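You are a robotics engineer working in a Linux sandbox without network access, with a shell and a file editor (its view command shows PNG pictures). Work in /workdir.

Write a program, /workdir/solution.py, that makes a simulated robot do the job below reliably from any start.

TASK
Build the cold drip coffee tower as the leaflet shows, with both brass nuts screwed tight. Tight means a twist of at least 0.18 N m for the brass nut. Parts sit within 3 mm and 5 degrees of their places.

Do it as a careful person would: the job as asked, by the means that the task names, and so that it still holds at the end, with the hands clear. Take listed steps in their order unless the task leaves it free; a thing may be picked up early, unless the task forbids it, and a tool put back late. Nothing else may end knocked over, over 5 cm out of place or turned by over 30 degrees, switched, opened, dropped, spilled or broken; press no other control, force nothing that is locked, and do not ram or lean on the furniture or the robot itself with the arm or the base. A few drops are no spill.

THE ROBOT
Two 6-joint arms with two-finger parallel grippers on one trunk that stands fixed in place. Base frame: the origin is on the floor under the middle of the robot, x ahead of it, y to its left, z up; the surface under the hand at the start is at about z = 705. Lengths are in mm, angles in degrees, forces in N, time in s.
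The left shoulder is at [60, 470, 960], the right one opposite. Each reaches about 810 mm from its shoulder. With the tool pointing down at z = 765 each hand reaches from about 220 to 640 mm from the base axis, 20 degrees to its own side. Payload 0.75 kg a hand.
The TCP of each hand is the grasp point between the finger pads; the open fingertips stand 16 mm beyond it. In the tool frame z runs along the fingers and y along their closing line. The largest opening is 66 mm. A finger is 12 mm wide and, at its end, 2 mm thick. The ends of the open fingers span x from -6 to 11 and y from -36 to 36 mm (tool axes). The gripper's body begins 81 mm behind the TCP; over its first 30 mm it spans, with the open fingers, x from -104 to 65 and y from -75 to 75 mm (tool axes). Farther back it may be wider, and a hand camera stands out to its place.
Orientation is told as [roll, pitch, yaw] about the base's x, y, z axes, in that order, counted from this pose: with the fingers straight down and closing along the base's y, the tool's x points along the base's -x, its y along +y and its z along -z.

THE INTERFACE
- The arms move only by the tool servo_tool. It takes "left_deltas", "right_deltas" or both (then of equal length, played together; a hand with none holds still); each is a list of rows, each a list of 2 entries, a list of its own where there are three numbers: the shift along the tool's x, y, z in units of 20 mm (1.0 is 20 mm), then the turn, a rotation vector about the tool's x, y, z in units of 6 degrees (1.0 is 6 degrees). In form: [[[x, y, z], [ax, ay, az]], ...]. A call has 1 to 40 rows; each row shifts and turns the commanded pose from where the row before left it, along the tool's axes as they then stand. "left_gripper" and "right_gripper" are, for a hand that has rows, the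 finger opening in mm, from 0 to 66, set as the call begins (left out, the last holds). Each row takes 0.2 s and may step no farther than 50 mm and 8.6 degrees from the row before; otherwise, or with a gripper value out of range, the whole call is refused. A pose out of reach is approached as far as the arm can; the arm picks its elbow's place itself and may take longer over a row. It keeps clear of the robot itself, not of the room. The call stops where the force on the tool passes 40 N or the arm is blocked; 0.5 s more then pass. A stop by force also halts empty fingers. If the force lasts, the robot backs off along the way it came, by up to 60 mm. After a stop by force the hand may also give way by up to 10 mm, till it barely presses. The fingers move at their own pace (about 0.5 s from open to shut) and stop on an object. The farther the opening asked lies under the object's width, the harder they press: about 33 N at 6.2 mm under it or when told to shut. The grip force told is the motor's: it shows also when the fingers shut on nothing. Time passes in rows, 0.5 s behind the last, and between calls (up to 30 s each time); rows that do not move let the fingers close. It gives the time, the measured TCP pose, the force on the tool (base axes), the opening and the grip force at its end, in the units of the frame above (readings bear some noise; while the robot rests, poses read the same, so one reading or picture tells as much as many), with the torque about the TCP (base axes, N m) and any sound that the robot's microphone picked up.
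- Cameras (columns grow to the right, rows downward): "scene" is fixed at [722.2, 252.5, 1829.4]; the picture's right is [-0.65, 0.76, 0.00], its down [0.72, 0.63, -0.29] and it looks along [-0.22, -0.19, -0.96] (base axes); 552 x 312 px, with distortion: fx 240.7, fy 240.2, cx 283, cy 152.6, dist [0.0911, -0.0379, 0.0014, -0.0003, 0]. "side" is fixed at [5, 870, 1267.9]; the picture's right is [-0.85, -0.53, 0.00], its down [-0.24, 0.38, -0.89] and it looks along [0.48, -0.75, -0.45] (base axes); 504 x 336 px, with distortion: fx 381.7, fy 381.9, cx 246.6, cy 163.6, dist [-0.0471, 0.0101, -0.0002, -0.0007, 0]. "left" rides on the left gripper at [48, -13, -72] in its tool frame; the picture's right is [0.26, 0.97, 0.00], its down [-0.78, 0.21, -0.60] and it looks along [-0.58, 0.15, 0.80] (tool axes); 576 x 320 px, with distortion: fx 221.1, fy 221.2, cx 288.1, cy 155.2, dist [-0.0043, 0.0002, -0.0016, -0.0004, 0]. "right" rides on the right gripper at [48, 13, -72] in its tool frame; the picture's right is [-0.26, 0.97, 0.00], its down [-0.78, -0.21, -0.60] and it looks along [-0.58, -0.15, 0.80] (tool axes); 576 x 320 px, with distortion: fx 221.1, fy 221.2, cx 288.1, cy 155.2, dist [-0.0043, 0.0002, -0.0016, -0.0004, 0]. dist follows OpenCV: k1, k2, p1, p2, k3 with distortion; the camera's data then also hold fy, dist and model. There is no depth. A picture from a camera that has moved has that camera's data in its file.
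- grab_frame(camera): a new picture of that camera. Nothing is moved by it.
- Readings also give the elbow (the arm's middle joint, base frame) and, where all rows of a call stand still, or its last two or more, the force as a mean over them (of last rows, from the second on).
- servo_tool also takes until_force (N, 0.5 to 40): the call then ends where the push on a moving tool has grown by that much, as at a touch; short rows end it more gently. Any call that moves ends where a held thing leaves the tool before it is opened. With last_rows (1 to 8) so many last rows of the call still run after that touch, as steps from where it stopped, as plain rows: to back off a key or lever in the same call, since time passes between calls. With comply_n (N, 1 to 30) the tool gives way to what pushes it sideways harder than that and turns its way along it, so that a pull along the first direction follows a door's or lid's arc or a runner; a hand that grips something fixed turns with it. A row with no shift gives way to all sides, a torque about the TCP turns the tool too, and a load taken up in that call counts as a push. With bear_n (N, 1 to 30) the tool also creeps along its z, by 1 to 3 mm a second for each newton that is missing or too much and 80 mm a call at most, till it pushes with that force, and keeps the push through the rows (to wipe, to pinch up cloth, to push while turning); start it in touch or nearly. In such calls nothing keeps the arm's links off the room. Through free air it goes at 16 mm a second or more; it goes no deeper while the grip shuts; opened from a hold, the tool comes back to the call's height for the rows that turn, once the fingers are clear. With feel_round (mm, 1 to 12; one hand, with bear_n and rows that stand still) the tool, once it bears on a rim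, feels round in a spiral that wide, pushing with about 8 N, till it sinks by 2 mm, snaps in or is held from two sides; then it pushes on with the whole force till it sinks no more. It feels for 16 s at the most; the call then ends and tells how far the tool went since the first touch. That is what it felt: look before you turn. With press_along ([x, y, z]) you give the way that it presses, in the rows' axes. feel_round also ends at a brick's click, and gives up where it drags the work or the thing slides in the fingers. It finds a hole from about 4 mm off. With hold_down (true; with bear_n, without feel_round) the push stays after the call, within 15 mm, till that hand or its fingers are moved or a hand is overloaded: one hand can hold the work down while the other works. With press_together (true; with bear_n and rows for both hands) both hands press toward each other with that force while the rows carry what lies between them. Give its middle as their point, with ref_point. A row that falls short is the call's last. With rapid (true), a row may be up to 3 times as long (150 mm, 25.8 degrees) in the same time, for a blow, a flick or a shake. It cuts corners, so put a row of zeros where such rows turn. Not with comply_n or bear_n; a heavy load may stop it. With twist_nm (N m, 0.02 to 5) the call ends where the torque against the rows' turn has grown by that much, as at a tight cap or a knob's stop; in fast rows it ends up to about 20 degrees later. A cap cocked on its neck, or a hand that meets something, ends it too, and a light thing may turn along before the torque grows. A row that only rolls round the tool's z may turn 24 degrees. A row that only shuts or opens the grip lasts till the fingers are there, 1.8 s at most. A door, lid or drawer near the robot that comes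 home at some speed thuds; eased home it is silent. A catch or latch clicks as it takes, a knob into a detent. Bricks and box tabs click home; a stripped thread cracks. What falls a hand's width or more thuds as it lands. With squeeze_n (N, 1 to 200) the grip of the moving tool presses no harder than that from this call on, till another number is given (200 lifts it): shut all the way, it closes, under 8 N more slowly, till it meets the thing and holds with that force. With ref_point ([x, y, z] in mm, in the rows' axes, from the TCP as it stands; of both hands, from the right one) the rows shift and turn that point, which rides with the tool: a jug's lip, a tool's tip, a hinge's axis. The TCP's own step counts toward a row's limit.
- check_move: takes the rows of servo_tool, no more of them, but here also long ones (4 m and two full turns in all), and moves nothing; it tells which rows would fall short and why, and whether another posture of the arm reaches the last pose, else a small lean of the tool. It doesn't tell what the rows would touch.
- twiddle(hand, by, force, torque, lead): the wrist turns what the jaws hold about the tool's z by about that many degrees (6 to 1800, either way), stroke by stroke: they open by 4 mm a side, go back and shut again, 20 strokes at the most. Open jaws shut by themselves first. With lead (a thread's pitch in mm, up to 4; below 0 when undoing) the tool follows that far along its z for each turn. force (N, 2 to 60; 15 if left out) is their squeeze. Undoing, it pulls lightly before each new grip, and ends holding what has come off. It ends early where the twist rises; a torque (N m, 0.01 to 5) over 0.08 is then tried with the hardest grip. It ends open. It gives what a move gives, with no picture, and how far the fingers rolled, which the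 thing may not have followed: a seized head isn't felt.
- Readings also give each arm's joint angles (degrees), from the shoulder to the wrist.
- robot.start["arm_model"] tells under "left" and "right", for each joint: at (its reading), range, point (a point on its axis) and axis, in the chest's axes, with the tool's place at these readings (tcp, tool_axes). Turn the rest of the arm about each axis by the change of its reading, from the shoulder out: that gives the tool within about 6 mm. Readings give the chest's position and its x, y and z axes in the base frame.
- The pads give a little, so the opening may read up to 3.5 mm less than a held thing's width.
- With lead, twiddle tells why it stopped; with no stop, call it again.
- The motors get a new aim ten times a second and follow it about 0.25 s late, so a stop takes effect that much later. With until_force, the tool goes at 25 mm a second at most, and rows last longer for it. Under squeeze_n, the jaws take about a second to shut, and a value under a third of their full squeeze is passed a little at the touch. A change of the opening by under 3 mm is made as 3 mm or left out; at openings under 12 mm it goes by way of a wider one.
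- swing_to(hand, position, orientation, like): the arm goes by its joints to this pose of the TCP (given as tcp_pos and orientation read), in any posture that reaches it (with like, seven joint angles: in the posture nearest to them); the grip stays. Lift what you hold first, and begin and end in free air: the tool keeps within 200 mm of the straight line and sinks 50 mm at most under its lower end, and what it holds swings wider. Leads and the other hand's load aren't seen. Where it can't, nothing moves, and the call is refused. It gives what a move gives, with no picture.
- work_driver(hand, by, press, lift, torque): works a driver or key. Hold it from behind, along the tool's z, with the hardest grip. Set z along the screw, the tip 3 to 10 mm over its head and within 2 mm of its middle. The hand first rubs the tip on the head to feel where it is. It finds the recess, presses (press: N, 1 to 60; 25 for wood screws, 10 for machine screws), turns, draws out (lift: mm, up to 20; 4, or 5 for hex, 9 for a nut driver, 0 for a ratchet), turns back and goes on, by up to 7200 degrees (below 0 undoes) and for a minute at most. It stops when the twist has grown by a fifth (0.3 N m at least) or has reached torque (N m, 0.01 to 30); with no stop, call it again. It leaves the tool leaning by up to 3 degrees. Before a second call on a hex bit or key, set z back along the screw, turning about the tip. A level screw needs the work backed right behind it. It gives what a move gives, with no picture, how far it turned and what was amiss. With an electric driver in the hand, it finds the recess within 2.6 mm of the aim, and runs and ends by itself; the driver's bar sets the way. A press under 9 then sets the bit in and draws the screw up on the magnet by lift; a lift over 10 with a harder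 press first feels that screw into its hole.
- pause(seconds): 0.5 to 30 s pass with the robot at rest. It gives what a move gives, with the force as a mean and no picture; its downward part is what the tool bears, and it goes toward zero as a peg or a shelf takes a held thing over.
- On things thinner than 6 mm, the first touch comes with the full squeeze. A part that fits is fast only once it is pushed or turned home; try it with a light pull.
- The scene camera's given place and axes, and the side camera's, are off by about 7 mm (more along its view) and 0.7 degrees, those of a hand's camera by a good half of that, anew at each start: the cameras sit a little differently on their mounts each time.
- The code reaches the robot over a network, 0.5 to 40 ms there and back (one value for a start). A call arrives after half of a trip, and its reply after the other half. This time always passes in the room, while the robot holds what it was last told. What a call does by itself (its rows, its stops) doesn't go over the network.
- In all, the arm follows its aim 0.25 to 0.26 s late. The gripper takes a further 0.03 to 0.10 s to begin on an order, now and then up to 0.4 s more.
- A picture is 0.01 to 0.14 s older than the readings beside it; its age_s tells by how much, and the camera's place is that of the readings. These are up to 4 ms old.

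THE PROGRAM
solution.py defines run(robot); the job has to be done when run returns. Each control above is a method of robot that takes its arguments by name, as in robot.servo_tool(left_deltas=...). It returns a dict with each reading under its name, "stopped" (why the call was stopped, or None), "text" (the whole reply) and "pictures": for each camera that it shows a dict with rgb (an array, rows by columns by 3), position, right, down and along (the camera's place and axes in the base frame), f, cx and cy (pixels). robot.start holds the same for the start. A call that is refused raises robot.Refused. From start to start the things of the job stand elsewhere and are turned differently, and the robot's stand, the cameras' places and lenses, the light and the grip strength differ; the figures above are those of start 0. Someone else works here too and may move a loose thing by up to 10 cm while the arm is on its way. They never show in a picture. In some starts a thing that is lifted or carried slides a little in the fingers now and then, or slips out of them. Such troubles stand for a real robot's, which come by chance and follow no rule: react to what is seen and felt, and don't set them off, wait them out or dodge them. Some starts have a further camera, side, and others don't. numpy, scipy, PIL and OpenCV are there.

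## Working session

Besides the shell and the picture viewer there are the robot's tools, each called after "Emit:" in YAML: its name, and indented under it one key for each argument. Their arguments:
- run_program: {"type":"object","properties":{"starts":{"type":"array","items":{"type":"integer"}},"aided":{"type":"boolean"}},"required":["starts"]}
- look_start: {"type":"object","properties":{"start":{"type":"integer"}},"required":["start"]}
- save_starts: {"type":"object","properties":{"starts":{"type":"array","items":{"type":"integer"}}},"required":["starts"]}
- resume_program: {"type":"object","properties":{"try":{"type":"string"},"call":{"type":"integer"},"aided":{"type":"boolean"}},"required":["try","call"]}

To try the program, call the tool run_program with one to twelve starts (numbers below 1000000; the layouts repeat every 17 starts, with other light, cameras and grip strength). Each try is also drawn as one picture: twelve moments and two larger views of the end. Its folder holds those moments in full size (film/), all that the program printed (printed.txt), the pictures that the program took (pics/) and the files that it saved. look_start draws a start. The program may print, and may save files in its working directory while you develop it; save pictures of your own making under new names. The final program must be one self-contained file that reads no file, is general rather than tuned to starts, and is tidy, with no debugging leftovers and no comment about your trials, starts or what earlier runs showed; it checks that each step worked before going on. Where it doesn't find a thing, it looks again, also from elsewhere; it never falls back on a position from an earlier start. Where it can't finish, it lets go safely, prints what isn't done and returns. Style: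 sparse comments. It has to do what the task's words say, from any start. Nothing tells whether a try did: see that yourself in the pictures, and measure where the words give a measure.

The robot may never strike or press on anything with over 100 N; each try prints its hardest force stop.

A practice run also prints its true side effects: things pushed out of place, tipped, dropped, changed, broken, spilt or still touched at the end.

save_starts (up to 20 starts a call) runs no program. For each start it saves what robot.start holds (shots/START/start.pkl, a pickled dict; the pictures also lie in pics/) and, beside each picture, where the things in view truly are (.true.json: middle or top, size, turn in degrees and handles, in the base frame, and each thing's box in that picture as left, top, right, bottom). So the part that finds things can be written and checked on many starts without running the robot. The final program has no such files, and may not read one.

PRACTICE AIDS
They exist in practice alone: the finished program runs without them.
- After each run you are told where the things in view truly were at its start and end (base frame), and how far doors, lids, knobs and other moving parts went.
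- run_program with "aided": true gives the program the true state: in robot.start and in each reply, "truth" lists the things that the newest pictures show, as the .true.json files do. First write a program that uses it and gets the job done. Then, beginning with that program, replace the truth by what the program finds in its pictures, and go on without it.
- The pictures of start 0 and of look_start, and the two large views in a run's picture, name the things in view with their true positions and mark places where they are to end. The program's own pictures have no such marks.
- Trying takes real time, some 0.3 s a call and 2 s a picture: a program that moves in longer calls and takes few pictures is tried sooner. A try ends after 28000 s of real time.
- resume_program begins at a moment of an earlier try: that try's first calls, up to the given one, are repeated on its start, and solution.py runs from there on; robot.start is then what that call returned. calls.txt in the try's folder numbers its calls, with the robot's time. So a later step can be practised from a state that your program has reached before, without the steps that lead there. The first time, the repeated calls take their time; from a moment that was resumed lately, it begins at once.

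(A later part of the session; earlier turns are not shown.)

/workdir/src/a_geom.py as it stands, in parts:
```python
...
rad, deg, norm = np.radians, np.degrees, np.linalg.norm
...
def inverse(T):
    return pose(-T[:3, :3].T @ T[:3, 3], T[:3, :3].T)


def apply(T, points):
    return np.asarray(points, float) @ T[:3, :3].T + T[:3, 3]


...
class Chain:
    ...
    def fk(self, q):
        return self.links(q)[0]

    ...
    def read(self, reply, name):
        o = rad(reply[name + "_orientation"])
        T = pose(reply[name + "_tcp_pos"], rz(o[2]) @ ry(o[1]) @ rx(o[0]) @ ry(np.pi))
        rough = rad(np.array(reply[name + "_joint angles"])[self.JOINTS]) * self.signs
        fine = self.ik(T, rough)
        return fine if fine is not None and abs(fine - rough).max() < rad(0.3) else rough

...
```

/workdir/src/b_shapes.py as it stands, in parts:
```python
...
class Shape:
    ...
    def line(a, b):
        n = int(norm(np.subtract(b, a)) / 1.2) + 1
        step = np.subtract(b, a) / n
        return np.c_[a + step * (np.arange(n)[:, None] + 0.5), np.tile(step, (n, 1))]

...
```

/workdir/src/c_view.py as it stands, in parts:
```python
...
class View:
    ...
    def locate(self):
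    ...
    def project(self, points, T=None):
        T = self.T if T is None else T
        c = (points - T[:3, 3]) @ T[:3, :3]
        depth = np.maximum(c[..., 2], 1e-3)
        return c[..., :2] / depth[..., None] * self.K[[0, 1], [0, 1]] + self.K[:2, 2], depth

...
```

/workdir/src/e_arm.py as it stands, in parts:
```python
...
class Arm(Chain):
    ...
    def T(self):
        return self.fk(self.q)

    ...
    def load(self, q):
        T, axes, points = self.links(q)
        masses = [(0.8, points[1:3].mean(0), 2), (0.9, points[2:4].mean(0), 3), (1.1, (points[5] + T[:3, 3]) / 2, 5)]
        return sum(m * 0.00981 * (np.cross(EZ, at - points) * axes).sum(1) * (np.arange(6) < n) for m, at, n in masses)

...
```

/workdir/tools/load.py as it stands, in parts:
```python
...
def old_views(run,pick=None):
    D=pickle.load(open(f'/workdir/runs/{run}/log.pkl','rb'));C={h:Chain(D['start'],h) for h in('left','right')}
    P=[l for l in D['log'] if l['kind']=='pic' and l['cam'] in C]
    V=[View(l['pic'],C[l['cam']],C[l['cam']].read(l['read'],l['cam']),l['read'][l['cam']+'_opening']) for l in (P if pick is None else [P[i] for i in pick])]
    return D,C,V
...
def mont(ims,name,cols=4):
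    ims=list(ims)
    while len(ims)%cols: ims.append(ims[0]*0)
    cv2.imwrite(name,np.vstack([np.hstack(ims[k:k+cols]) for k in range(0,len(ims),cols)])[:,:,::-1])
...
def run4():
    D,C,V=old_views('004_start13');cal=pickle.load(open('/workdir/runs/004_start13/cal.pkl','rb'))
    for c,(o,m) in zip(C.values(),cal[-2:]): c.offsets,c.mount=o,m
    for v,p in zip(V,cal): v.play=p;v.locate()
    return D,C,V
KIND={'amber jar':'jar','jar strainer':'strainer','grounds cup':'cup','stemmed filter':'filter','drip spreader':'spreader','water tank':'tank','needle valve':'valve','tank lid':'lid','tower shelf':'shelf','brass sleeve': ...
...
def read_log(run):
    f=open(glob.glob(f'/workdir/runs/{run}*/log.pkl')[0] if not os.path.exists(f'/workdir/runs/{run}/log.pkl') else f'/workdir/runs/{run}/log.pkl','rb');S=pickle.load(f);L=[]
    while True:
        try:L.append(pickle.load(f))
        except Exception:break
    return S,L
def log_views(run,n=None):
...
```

View /workdir/start0/pics/000_side.png

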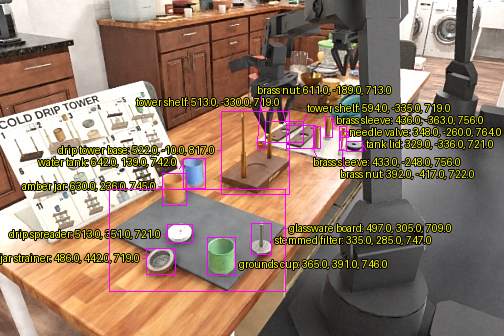

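```bash
cd /workdir && ls v | head -80; ls runs; python - <<'E'
import json,glob
t=json.load(open(glob.glob('shots/0/pics/*scene.true.json')[0]))
for x in (t if isinstance(t,list) else t['things']): print({k:v for k,v in x.items() if k!='box'})
E
```

```text
a.png
b.png
c.png
d.png
m0.png
002_start6
003_start13
004_start13
005_start13
006_start13
007_start13
008_start13
009_start13
010_start13
011_start13
011_start20
011_start3
012_start0
012_start1
012_start2
012_start3
012_start4
012_start5
013_start0
013_start5
{'name': 'amber jar', 'centre': [630.0, 236.0, 745.0], 'size': [57.0, 57.0, 62.0], 'yaw': -84.0, 'tilt': 0, 'foot_top_z': [714.0, 776.0]}
{'name': 'jar strainer', 'centre': [486.0, 442.0, 719.0], 'size': [58.0, 58.0, 17.0], 'yaw': 34.0, 'tilt': 14, 'foot_top_z': [701.0, 737.0]}
{'name': 'grounds cup', 'centre': [365.0, 391.0, 746.0], 'size': [54.0, 54.0, 64.0], 'yaw': 162.0, 'tilt': 0, 'foot_top_z': [714.0, 778.0]}
{'name': 'stemmed filter', 'centre': [335.0, 285.0, 747.0], 'size': [46.0, 46.0, 66.0], 'yaw': -166.0, 'tilt': 0, 'foot_top_z': [714.0, 780.0]}
{'name': 'drip spreader', 'centre': [513.0, 351.0, 721.0], 'size': [54.0, 54.0, 15.0], 'yaw': 73.0, 'tilt': 0, 'foot_top_z': [714.0, 729.0]}
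{'name': 'water tank', 'centre': [642.0, 139.0, 742.0], 'size': [57.0, 57.0, 74.0], 'yaw': 143.0, 'tilt': 0, 'foot_top_z': [705.0, 779.0]}
{'name': 'needle valve', 'centre': [348.0, -260.0, 764.0], 'size': [14.0, 14.0, 100.0], 'yaw': -88.0, 'tilt': 0, 'foot_top_z': [714.0, 814.0]}
{'name': 'tank lid', 'centre': [329.0, -336.0, 721.0], 'size': [57.0, 57.0, 15.0], 'yaw': 145.0, 'tilt': 0, 'foot_top_z': [714.0, 729.0]}
{'name': 'tower shelf', 'centre': [594.0, -335.0, 719.0], 'size': [190.0, 54.0, 10.0], 'yaw': -93.0, 'tilt': 0, 'foot_top_z': [714.0, 724.0]}
{'name': 'brass sleeve', 'centre': [433.0, -248.0, 756.0], 'size': [18.0, 18.0, 84.0], 'yaw': -88.0, 'tilt': 0, 'foot_top_z': [714.0, 798.0]}
{'name': 'tower shelf', 'centre': [513.0, -330.0, 719.0], 'size': [190.0, 54.0, 10.0], 'yaw': -88.0, 'tilt': 0, 'foot_top_z': [714.0, 724.0]}
{'name': 'brass sleeve', 'centre': [436.0, -363.0, 756.0], 'size': [18.0, 18.0, 84.0], 'yaw': -88.0, 'tilt': 0, 'foot_top_z': [714.0, 798.0]}
{'name': 'brass nut', 'centre': [611.0, -189.0, 713.0], 'size': [29.0, 29.0, 16.0], 'yaw': -128.0, 'tilt': 0, 'foot_top_z': [705.0, 721.0]}
{'name': 'brass nut', 'centre': [392.0, -417.0, 722.0], 'size': [29.0, 29.0, 16.0], 'yaw': 147.0, 'tilt': 0, 'foot_top_z': [714.0, 730.0]}
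{'name': 'glassware board', 'centre': [497.0, 305.0, 709.0], 'size': [245.0, 340.0, 9.0], 'yaw': -90.0, 'tilt': 0, 'foot_top_z': [705.0, 714.0]}
{'name': 'drip tower base', 'centre': [522.0, -10.0, 817.0], 'size': [200.0, 120.0, 223.0], 'yaw': -90.0, 'tilt': 0, 'foot_top_z': [705.0, 928.0]}
```

```bash
cd /workdir && cat > /tmp/a.py <<'E'
exec(open('tools/load.py').read())
S,C,V,TR=log_views('012_start0')
mont([v.rgb for v in V[:12]],'v/a.png',3)
mont([v.rgb for v in V[16:28]],'v/b.png',3)
E
python /tmp/a.py; ls runs/004_start13 runs/004_start13/pics | head -60; nproc; free -m
```

```text
runs/004_start13:
ba.pkl
cal.pkl
calls.txt
film
film.png
log.pkl
pics
printed.txt
solution.py
true.pkl

runs/004_start13/pics:
000_left.json
000_left.png
000_right.json
000_right.png
000_scene.json
000_scene.png
000_side.json
000_side.png
007_left.json
007_left.png
010_left.json
010_left.png
016_left.json
016_left.png
020_left.json
020_left.png
024_left.json
024_left.png
028_left.json
028_left.png
032_left.json
032_left.png
036_left.json
036_left.png
041_left.json
041_left.png
046_left.json
046_left.png
050_left.json
050_left.png
054_left.json
054_left.png
059_left.json
059_left.png
062_left.json
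062_left.png
065_left.json
065_left.png
072_left.json
072_left.png
075_left.json
075_left.png
078_left.json
078_left.png
083_left.json
083_left.png
086_left.json
2
               total        used        free      shared  buff/cache   available
Mem:            3984         401        3489          13         313        3583
Swap:              0           0           0
```

View /workdir/v/a.png

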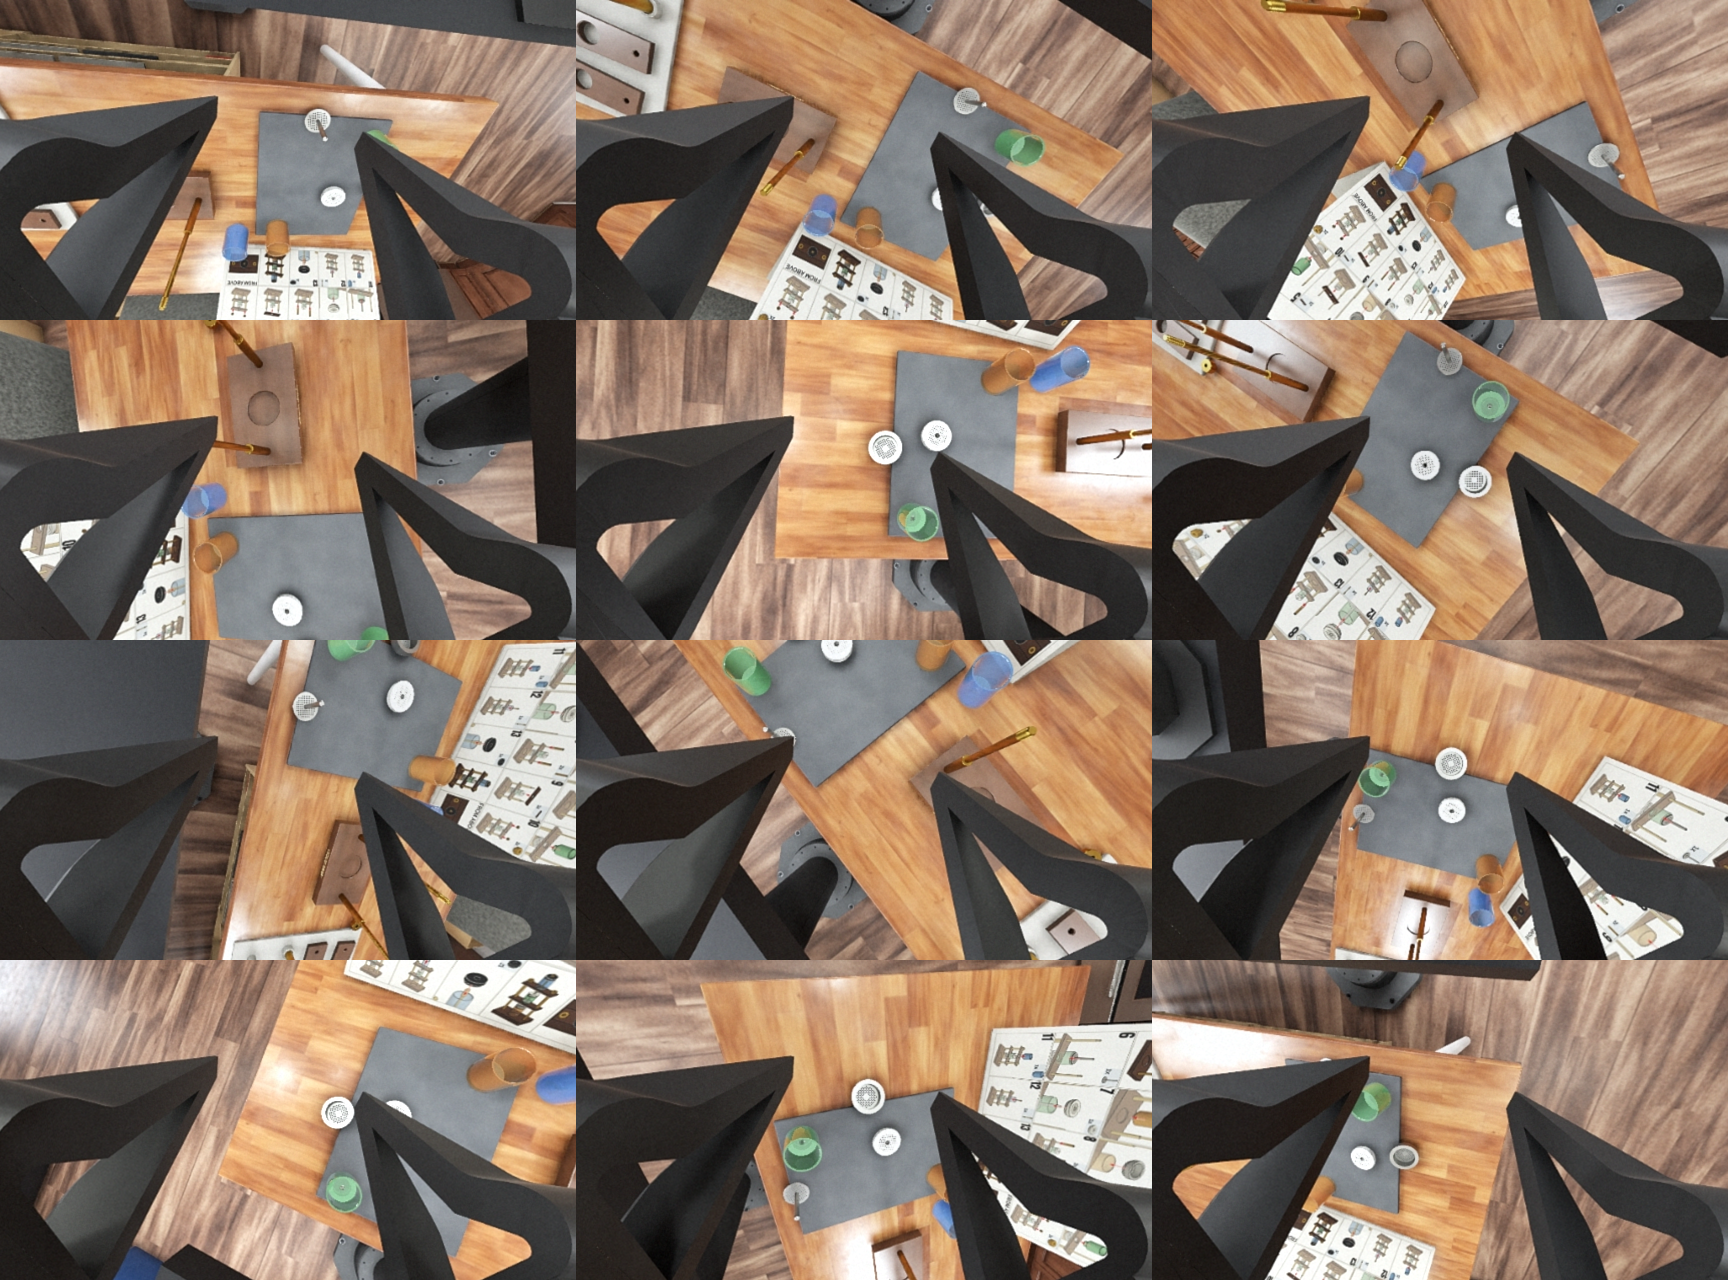

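View /workdir/v/b.png

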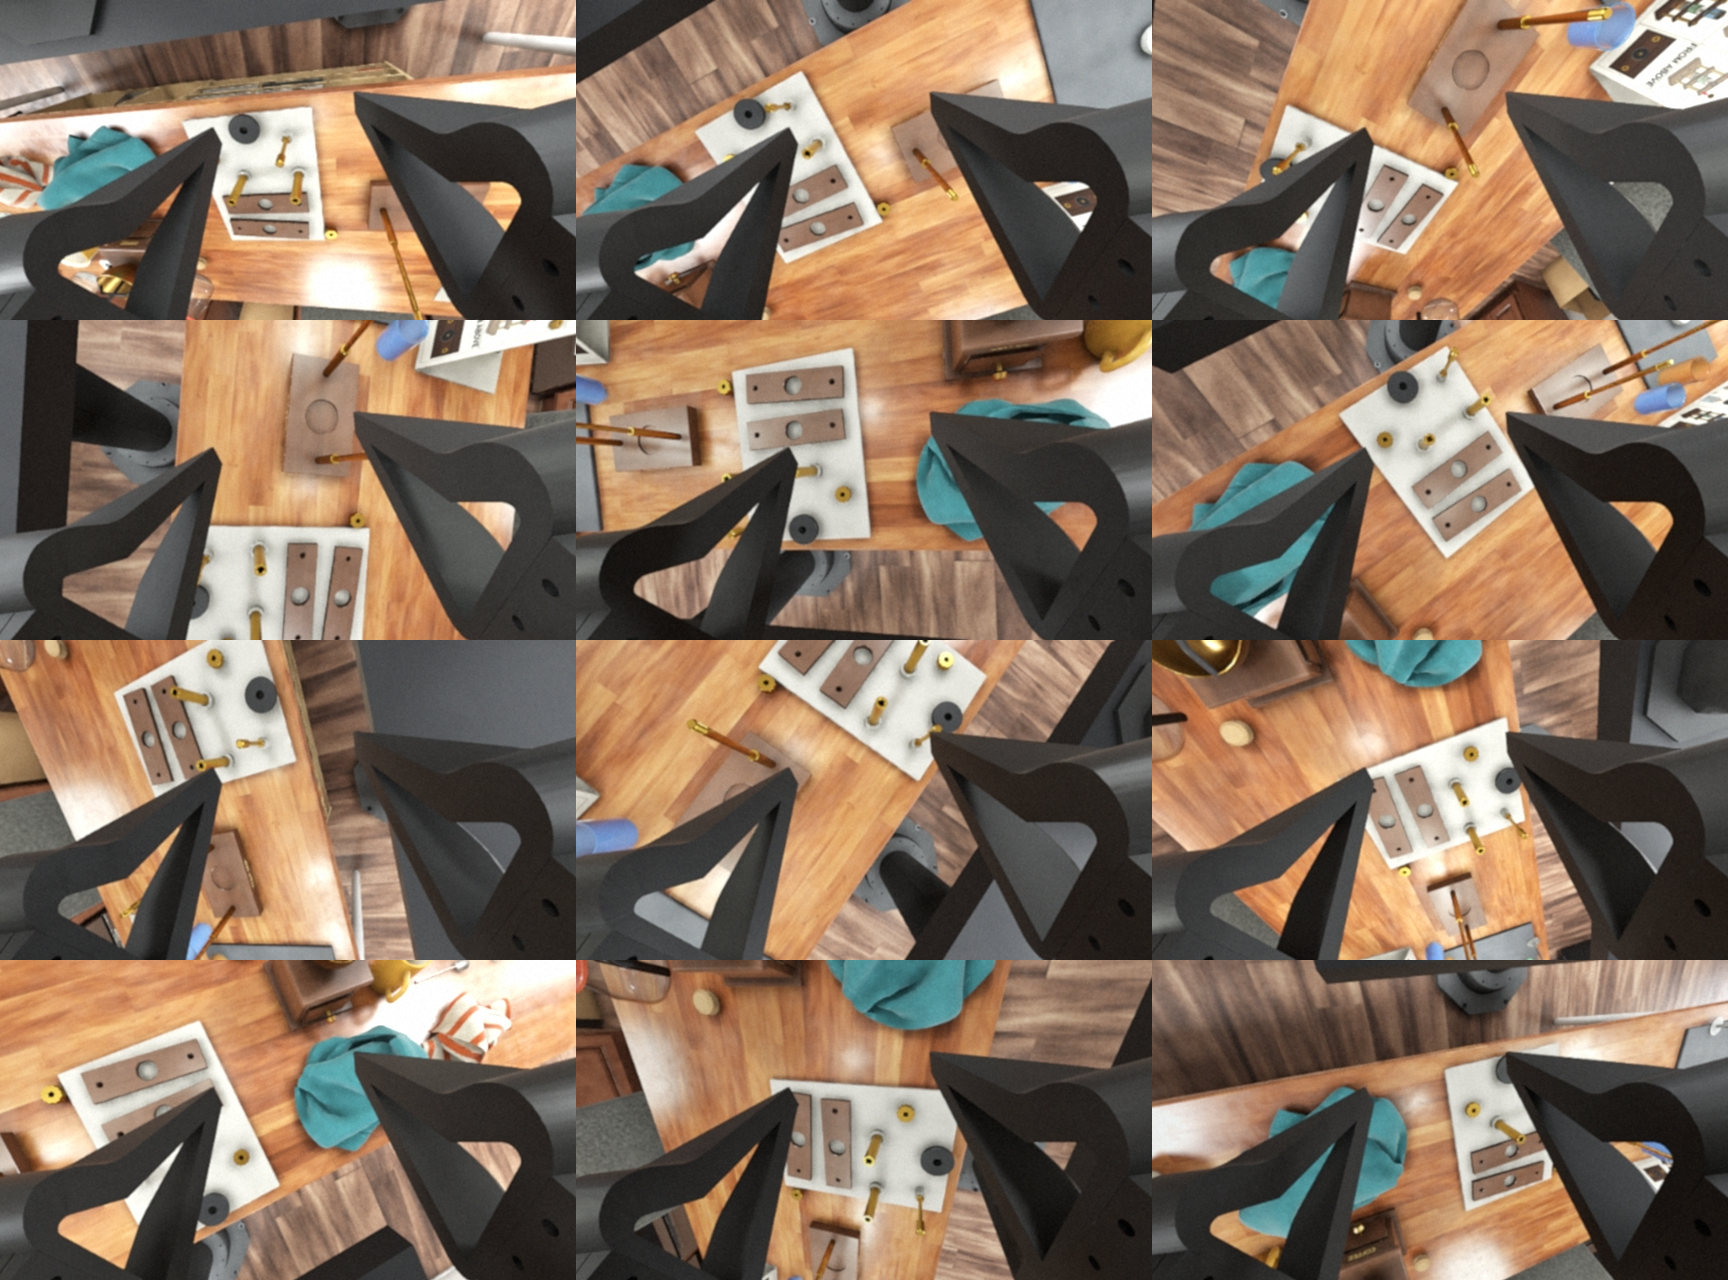

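```bash
cd /workdir && cat > /tmp/a.py <<'E'
exec(open('tools/load.py').read())
D,C,V=old_views('010_start13')
print(len(V),[v.chain is C['left'] for v in V])
mont([v.rgb for v in V[:9]],'v/a.png',3)
E
python /tmp/a.py; cat dev/p5.py; tail -20 runs/010_start13/solution.py
```

```text
8 [True, True, True, False, False, True, True, True]
def main(robot):
    L=H(robot,'left');R=H(robot,'right')
    L.swing([330,330,1000],[0,0,0]);R.swing([330,-330,1000],[0,0,0])
    L.go([330,330,1000],RR([0,0,0]),grip=30)
    L.go([320,40,950],RR([0,-20,0]));L.go([330,40,737]);
    for x in(370,400,430,460):
        r=L.go([x,40,737],step=10);print(r['left_tcp_pos'],r['left_force'])
    L.go([320,40,760]);L.go([300,40,950])
    print([t for t in L.snap(cam='scene')['truth'] if 'base' in t['name']])
        return q
def Q(r,h): return np.radians(np.array(r[h+'_joint angles'])[IDX])
def main(robot):
    L=H(robot,'left');R=H(robot,'right')
    L.swing([330,330,1000],[0,0,0]);R.swing([330,-330,1000],[0,0,0])
    # right hand seen by the left camera
    R.go([330,-60,1100],RR([0,0,0]))
    p,Rm=L.viewpose([330,-60,1190],-90,-55,260,aim=(-.5,0,.86));print(p,L.ok(p,Rm));L.go(p,Rm);L.snap('g')
    R.go([330,-60,1100],RR([0,0,90]));L.snap('g')
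    R.go([330,-60,1100],RR([0,0,90]),grip=0,extra=4);L.snap('g');R.snap('own')
    R.go([330,-60,1100],RR([0,0,90]),grip=30,extra=4);R.snap('own')
    R.go([330,-60,1100],RR([0,0,0]));R.go([330,-60,1100],RR([0,0,-90]));L.snap('g')
    R.go([330,-60,1100],RR([0,0,0]),grip=66)
    p,Rm=L.viewpose([330,-60,1120],-90,-55,150,aim=(-.5,0,.86));L.go(p,Rm);L.snap('g')
    R.go([330,-60,1100],RR([0,0,90]));L.snap('g')
    R.go([330,-60,1100],RR([0,0,0]))
    L.go([330,330,1000],RR([0,0,0]),grip=0);R.go([330,-330,1000])
    L.go([320,90,900],RR([0,-20,0]));L.go([330,90,733]);
    r=L.go([400,90,733],until_force=20,step=10);print(r['text'])
    print([t for t in L.snap(cam='scene')['truth'] if 'base' in t['name']])
```

View /workdir/v/a.png

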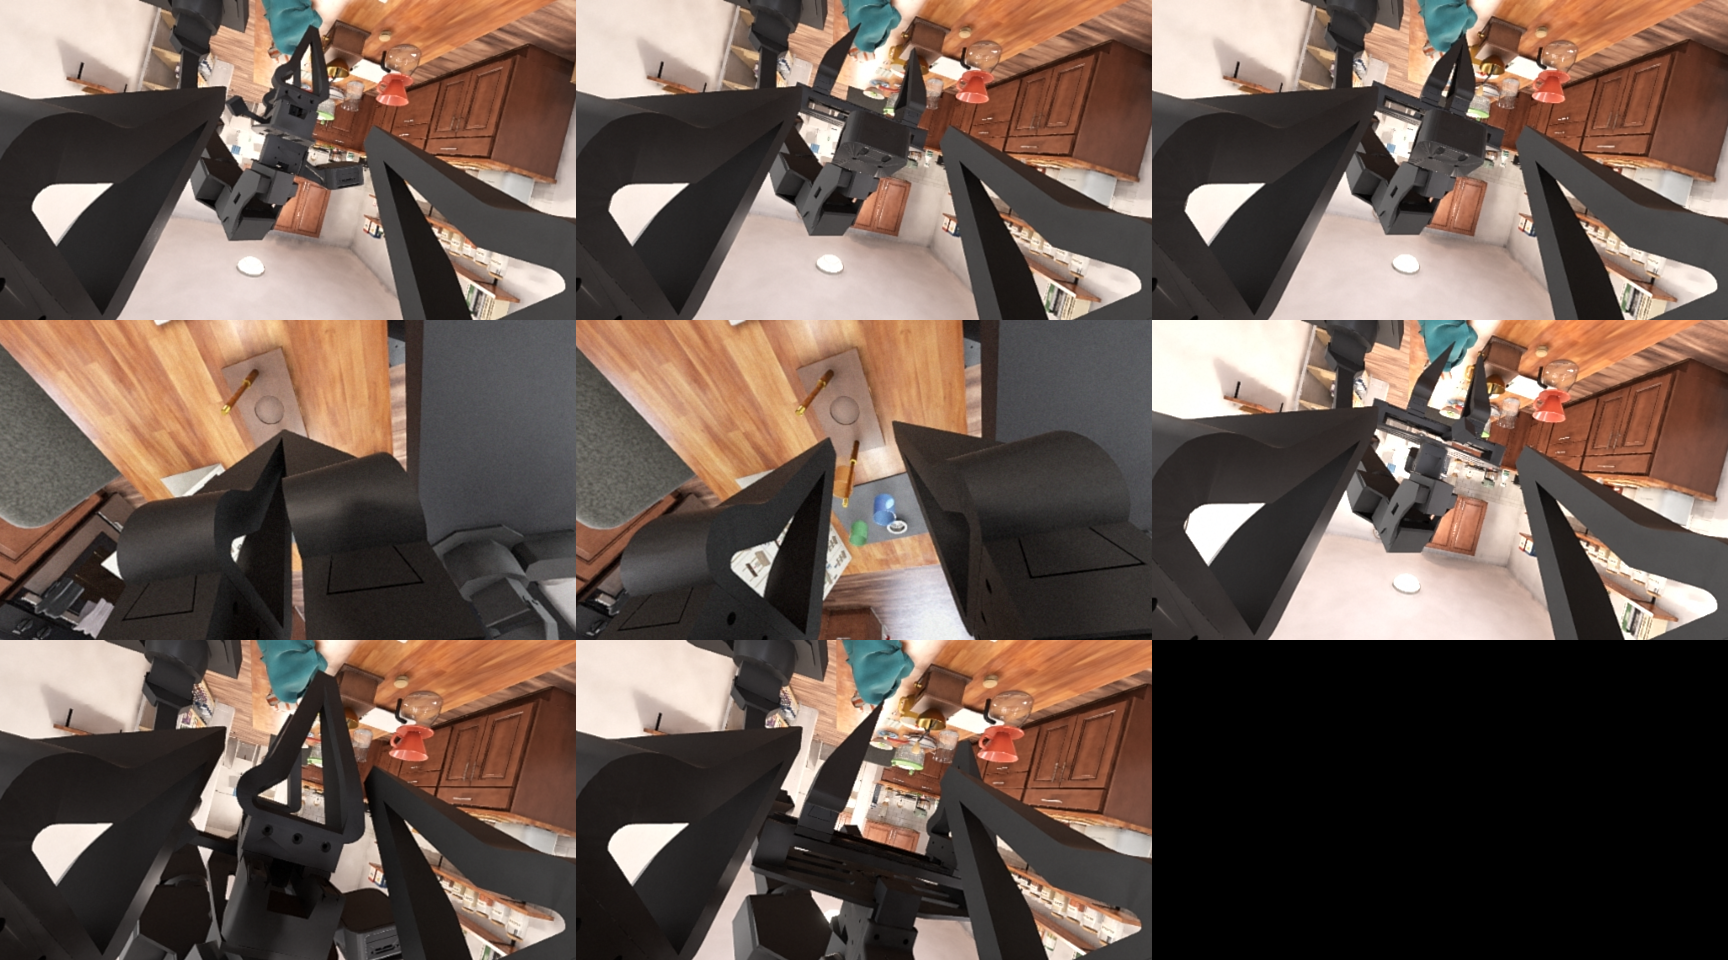

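```bash
cd /workdir && cat > /tmp/a.py <<'E'
exec(open('tools/load.py').read())
D,C,V=old_views('010_start13')
cal=pickle.load(open('/workdir/runs/004_start13/cal.pkl','rb'))
for c,(o,m) in zip(C.values(),cal[-2:]): c.offsets,c.mount=o,m
for v in V:v.locate()
print(C['left'].hand,C['left'].fore,C['left'].upper,deg(C['left'].limits).T)
P=[l for l in D['log'] if l['kind']=='pic' and l['cam'] in C]
ims=[]
for i,plane,crop in((0,'xz',(170,10,400,250)),(1,'yz',(170,10,400,250)),(5,'yz',(170,10,400,250)),(6,'xz',(130,10,440,320))):
    v=V[i];T=C['right'].fk(C['right'].read(P[i]['read'],'right')+C['right'].offsets)
    print(apply(inverse(T),v.T[:3,3]))
    # resample onto the plane through the tool axis
    s=.33;u=np.arange(-130,130,s);w=np.arange(30,-250,-s);U,W=np.meshgrid(u,w)
    pts=np.stack([U,0*U,W],-1) if plane=='xz' else np.stack([0*U,U,W],-1)
    uv,_=v.project(apply(T,pts));im=cv2.remap((255*(v.rgb/255.)**.5).astype(np.uint8),uv.astype(np.float32),None,cv2.INTER_CUBIC)
    for a in range(-120,130,20):
        x=int((a+130)/s);cv2.line(im,(x,0),(x,im.shape[0]),(0,255,0) if a else (255,0,0),1);cv2.putText(im,str(a),(x+2,12),0,.4,(0,0,255))
    for a in range(20,-250,-20):
        y=int((30-a)/s);cv2.line(im,(0,y),(im.shape[1],y),(0,255,0) if a else (255,0,0),1);cv2.putText(im,str(a),(2,y-2),0,.4,(0,0,255))
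    ims.append(im)
mont(ims,'v/a.png',2)
E
python /tmp/a.py
```

```text
199.74911764511006 299.95596343463484 305.8770668095273 [[-175. -104.    2. -175. -105. -175.]
 [ 175.   70.  178.  175.  126.  175.]]
[  32.84  248.58 -112.37]
[  32.84  248.58 -112.37]
[  32.84  248.58 -112.37]
[ 23.98 137.74 -43.29]
```

View /workdir/v/a.png

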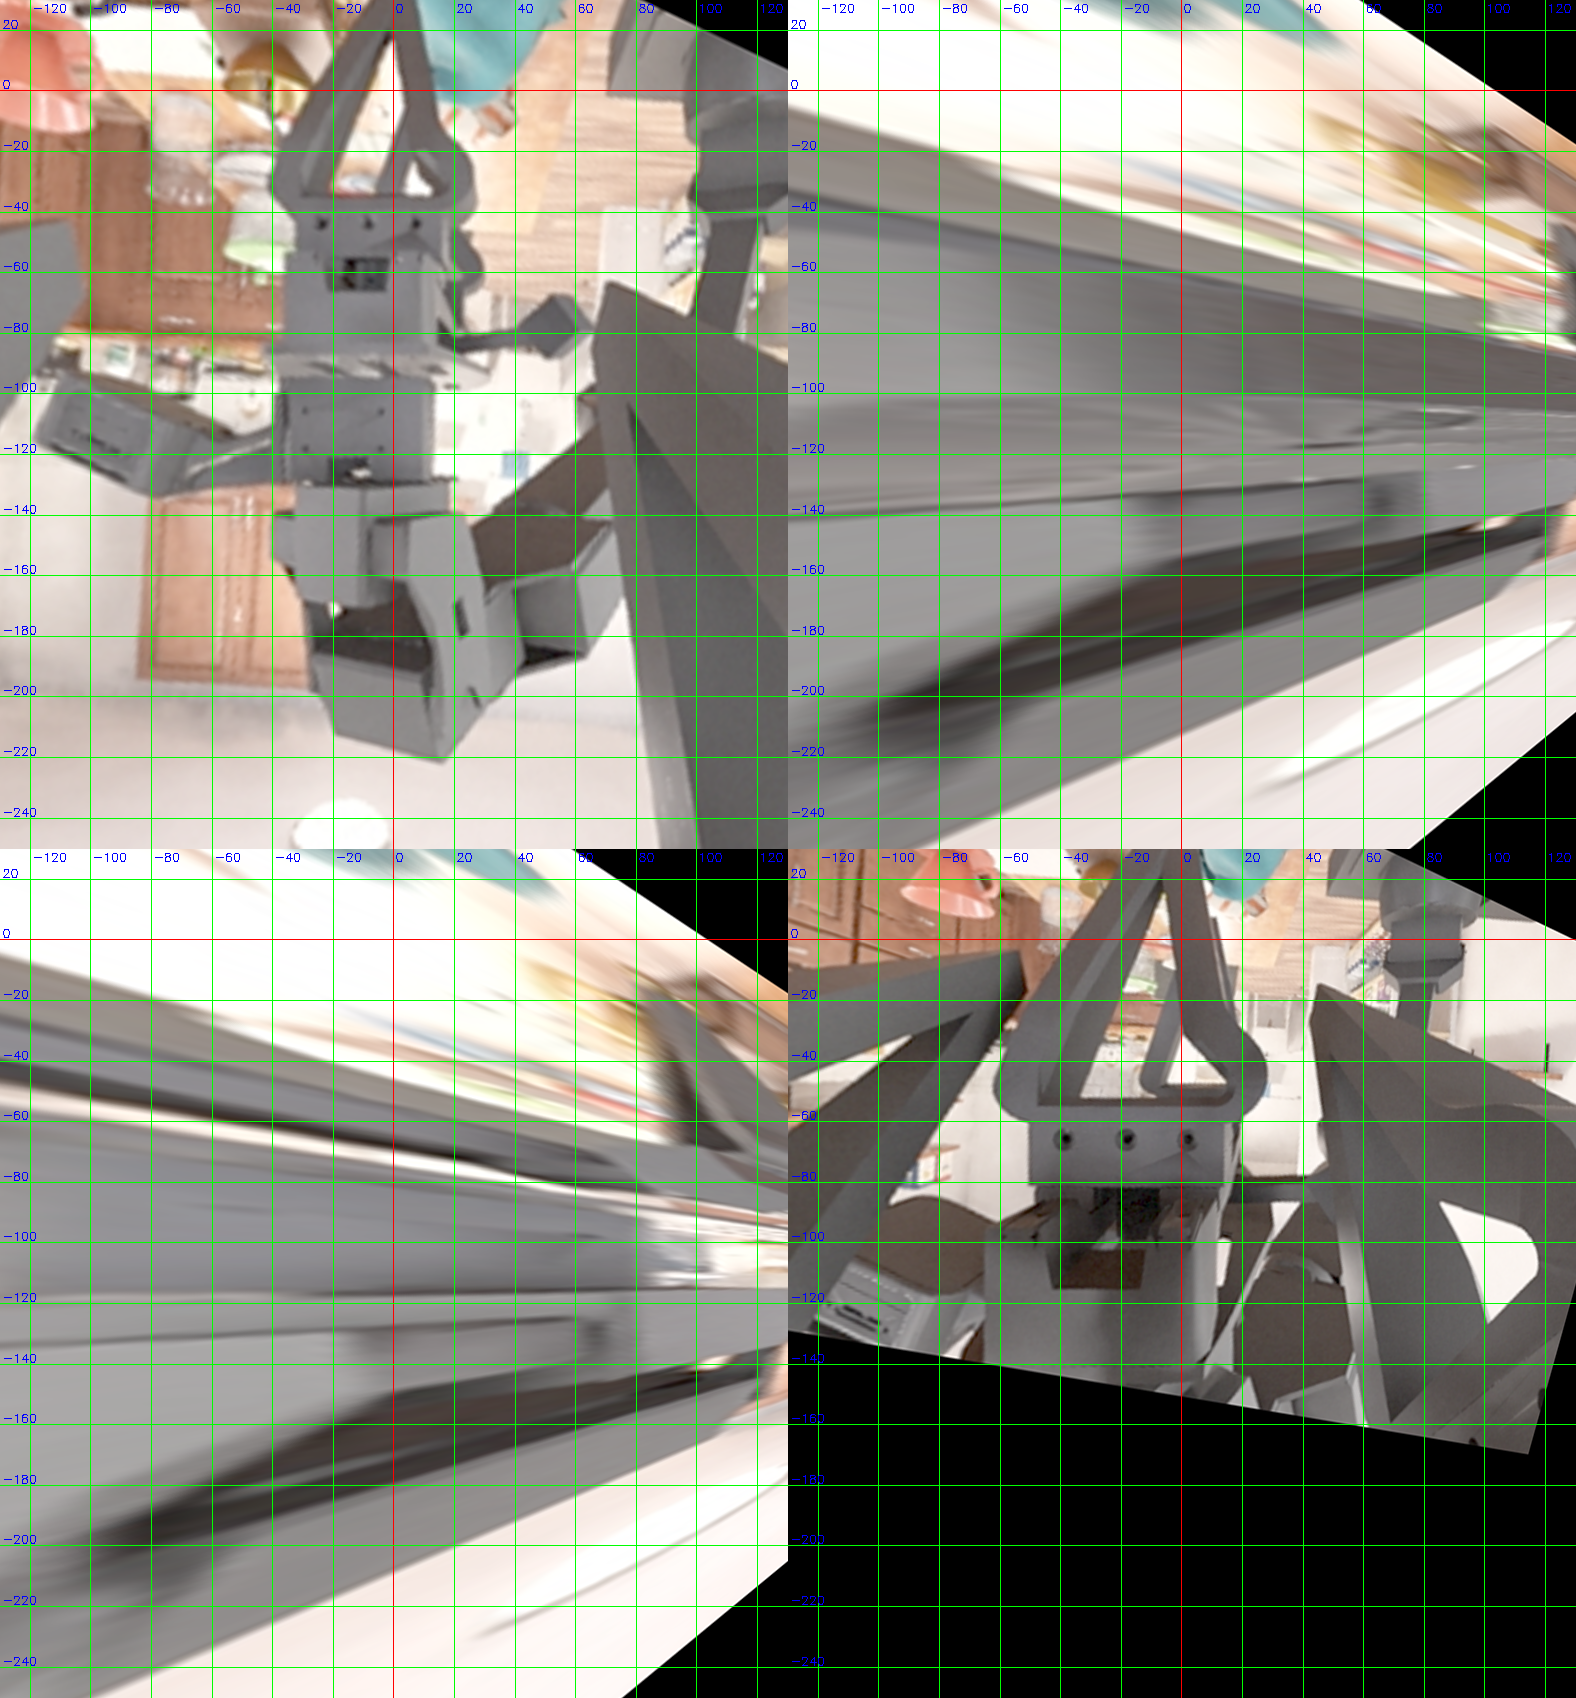

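```bash
cd /workdir && head -8 runs/012_start0/calls.txt | cut -c1-160; tail -3 runs/012_start0/calls.txt | cut -c1-160; python - <<'E'
exec(open('tools/load.py').read())
S,L=read_log('012_start0');print(len(L));print(L[3][2]['text'][:900])
import json
for s in range(17):
    T={}
    for f in glob.glob(f'shots/{s}/pics/*.true.json'):
        t=json.load(open(f))
        for x in (t if isinstance(t,list) else t['things']):
            if x['name'] in KIND: T[x['name'],tuple(x['centre'])]=x
    b=[x for x in T.values() if 'base' in x['name']][0]['centre']
    print(s,'base',int(b[0]),int(b[1]),'|',' '.join(f"{KIND[x['name']][:3]}({x['centre'][0]-b[0]:.0f},{x['centre'][1]-b[1]:.0f}{',t%d'%x['tilt'] if x['tilt'] else ''}{',y%d'%x['yaw'] if KIND[x['name']]=='shelf' else ''})" for x in T.values() if KIND[x['name']] not in('base','board','sleeve','valve')))
E
```

```text
1 1.3 s swing_to
2 2.6 s servo_tool
3 6.7 s servo_tool
4 7.4 s swing_to
5 11.6 s servo_tool
6 15.1 s servo_tool
7 15.1 s grab_frame
8 17.8 s servo_tool
69 107.3 s servo_tool
70 107.3 s grab_frame
71 109.0 s servo_tool
71
time: 7.4
left_tcp_pos: [258.5, 518.5, 1013.2]
left_orientation: [-0.1, -1.1, -0.3]
left_force: [6.2, 0.2, 2.8]
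left_wrist_torque: [-0.02, 0.13, 0.1]
left_opening: 66.0
left_finger_force: 0.0
left_joint angles: [-14.1, -29.7, 0.0, 126.9, 0.3, 81.8, -14.4]
left_elbow: [-34.1, 446.2, 1250.1]
right_tcp_pos: [323.4, -141.6, 1032.3]
right_orientation: [-1.2, 0.7, 0.2]
right_force: [-3.0, -5.1, -4.5]
right_wrist_torque: [0.11, -0.02, 0.03]
right_opening: 66.0
right_finger_force: 0.1
right_joint angles: [51.4, 13.0, 0.0, 78.3, -0.2, 90.0, 51.1]
right_elbow: [139.0, -371.9, 1239.0]
chest position: [-0.1, 0.1, 960.0]
chest axes: [[1.0, 0.0, 0.0], [0.0, 1.0, 0.0], [0.0, 0.0, 1.0]]
0 base 522 -10 | jar(108,246) str(-36,452,t14) cup(-157,401) fil(-187,295) spr(-9,361) tan(120,149) lid(-193,-326) she(72,-325,y-93) she(-9,-320,y-88) nut(89,-179) nut(-130,-407)
1 base 422 -60 | jar(114,106) str(-16,435) cup(118,311) fil(91,455,t17) spr(-182,385) tan(-38,243) lid(-191,-333) she(109,-386,y-88) she(-6,-388,y-88) nut(22,-222) nut(-71,-418)
2 base 522 40 | jar(-37,158,t11) str(-21,417) cup(92,297) fil(-130,287) spr(-150,414) tan(103,163) lid(-183,-426) she(95,-324,y-91) she(8,-322,y-91) nut(-61,-425) nut(117,-184)
3 base 422 40 | jar(1,219) str(-37,435) cup(-175,200) fil(-72,356) spr(-201,312,t23) tan(128,41) lid(-201,-350,t19) she(100,-315,y-90) she(13,-315,y-90) nut(-134,-428) nut(-52,-448,t13)
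4 base 422 40 | jar(103,200) str(-115,441,t22) cup(74,337) fil(0,375) spr(-201,387,t21) tan(-22,152) lid(-202,-292,t15) she(117,-225,y124) she(19,-273,y-81) nut(-105,-308) nut(-74,-451)
5 base 472 -10 | jar(-3,247) str(-34,423) cup(129,394) fil(25,333) spr(-183,350) tan(109,133) lid(-184,-325) she(123,-371,y97) she(13,-315,y-90) nut(-156,-420) nut(-108,-220)
6 base 472 140 | jar(130,131) str(-139,321) cup(119,505,t90) fil(-212,219,t18) spr(-177,421) tan(65,266) lid(-133,-316) she(137,-387,y90) she(14,-321,y-88) nut(70,-185,t13) nut(-172,-417)
7 base 472 -10 | jar(63,251) str(-109,345) cup(-212,404) fil(19,455,t17) spr(-206,268,t17) tan(124,61) lid(-72,-411) she(100,-315,y-90) she(13,-315,y-90) nut(-50,-275) nut(-207,-365,t12)
8 base 472 40 | jar(108,167,t10) str(3,411) cup(-166,507,t90) fil(-171,295) spr(-90,349) tan(-1,217) lid(-170,-179,t12) she(88,-297,y-84) she(2,-305,y-84) nut(-119,-410) nut(-68,-399)
9 base 572 -10 | jar(97,210) str(-195,227) cup(-35,398) fil(-214,357,t15) spr(-176,424) tan(-64,150,t48) lid(-196,-358,t21) she(152,-369,t11,y104) she(16,-325,y-89) nut(-140,-424) nut(-45,-447)
10 base 522 90 | jar(123,85) str(-15,432) cup(103,502,t90) fil(-213,286,t17) spr(-105,443,t21) tan(-27,155) lid(-185,-292) she(143,-370,y-118) she(13,-315,y-90) nut(-206,-215,t13) nut(-143,-410)
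11 base 472 90 | jar(12,165,t10) str(-45,337) cup(123,373) fil(-177,199) spr(-13,424) tan(117,13) lid(-145,-320) she(100,-315,y-90) she(23,-366,y89) nut(-140,-385) nut(-56,-278)Traceback (most recent call last):
  File "<stdin>", line 10, in <module>
IndexError: list index out of range
```

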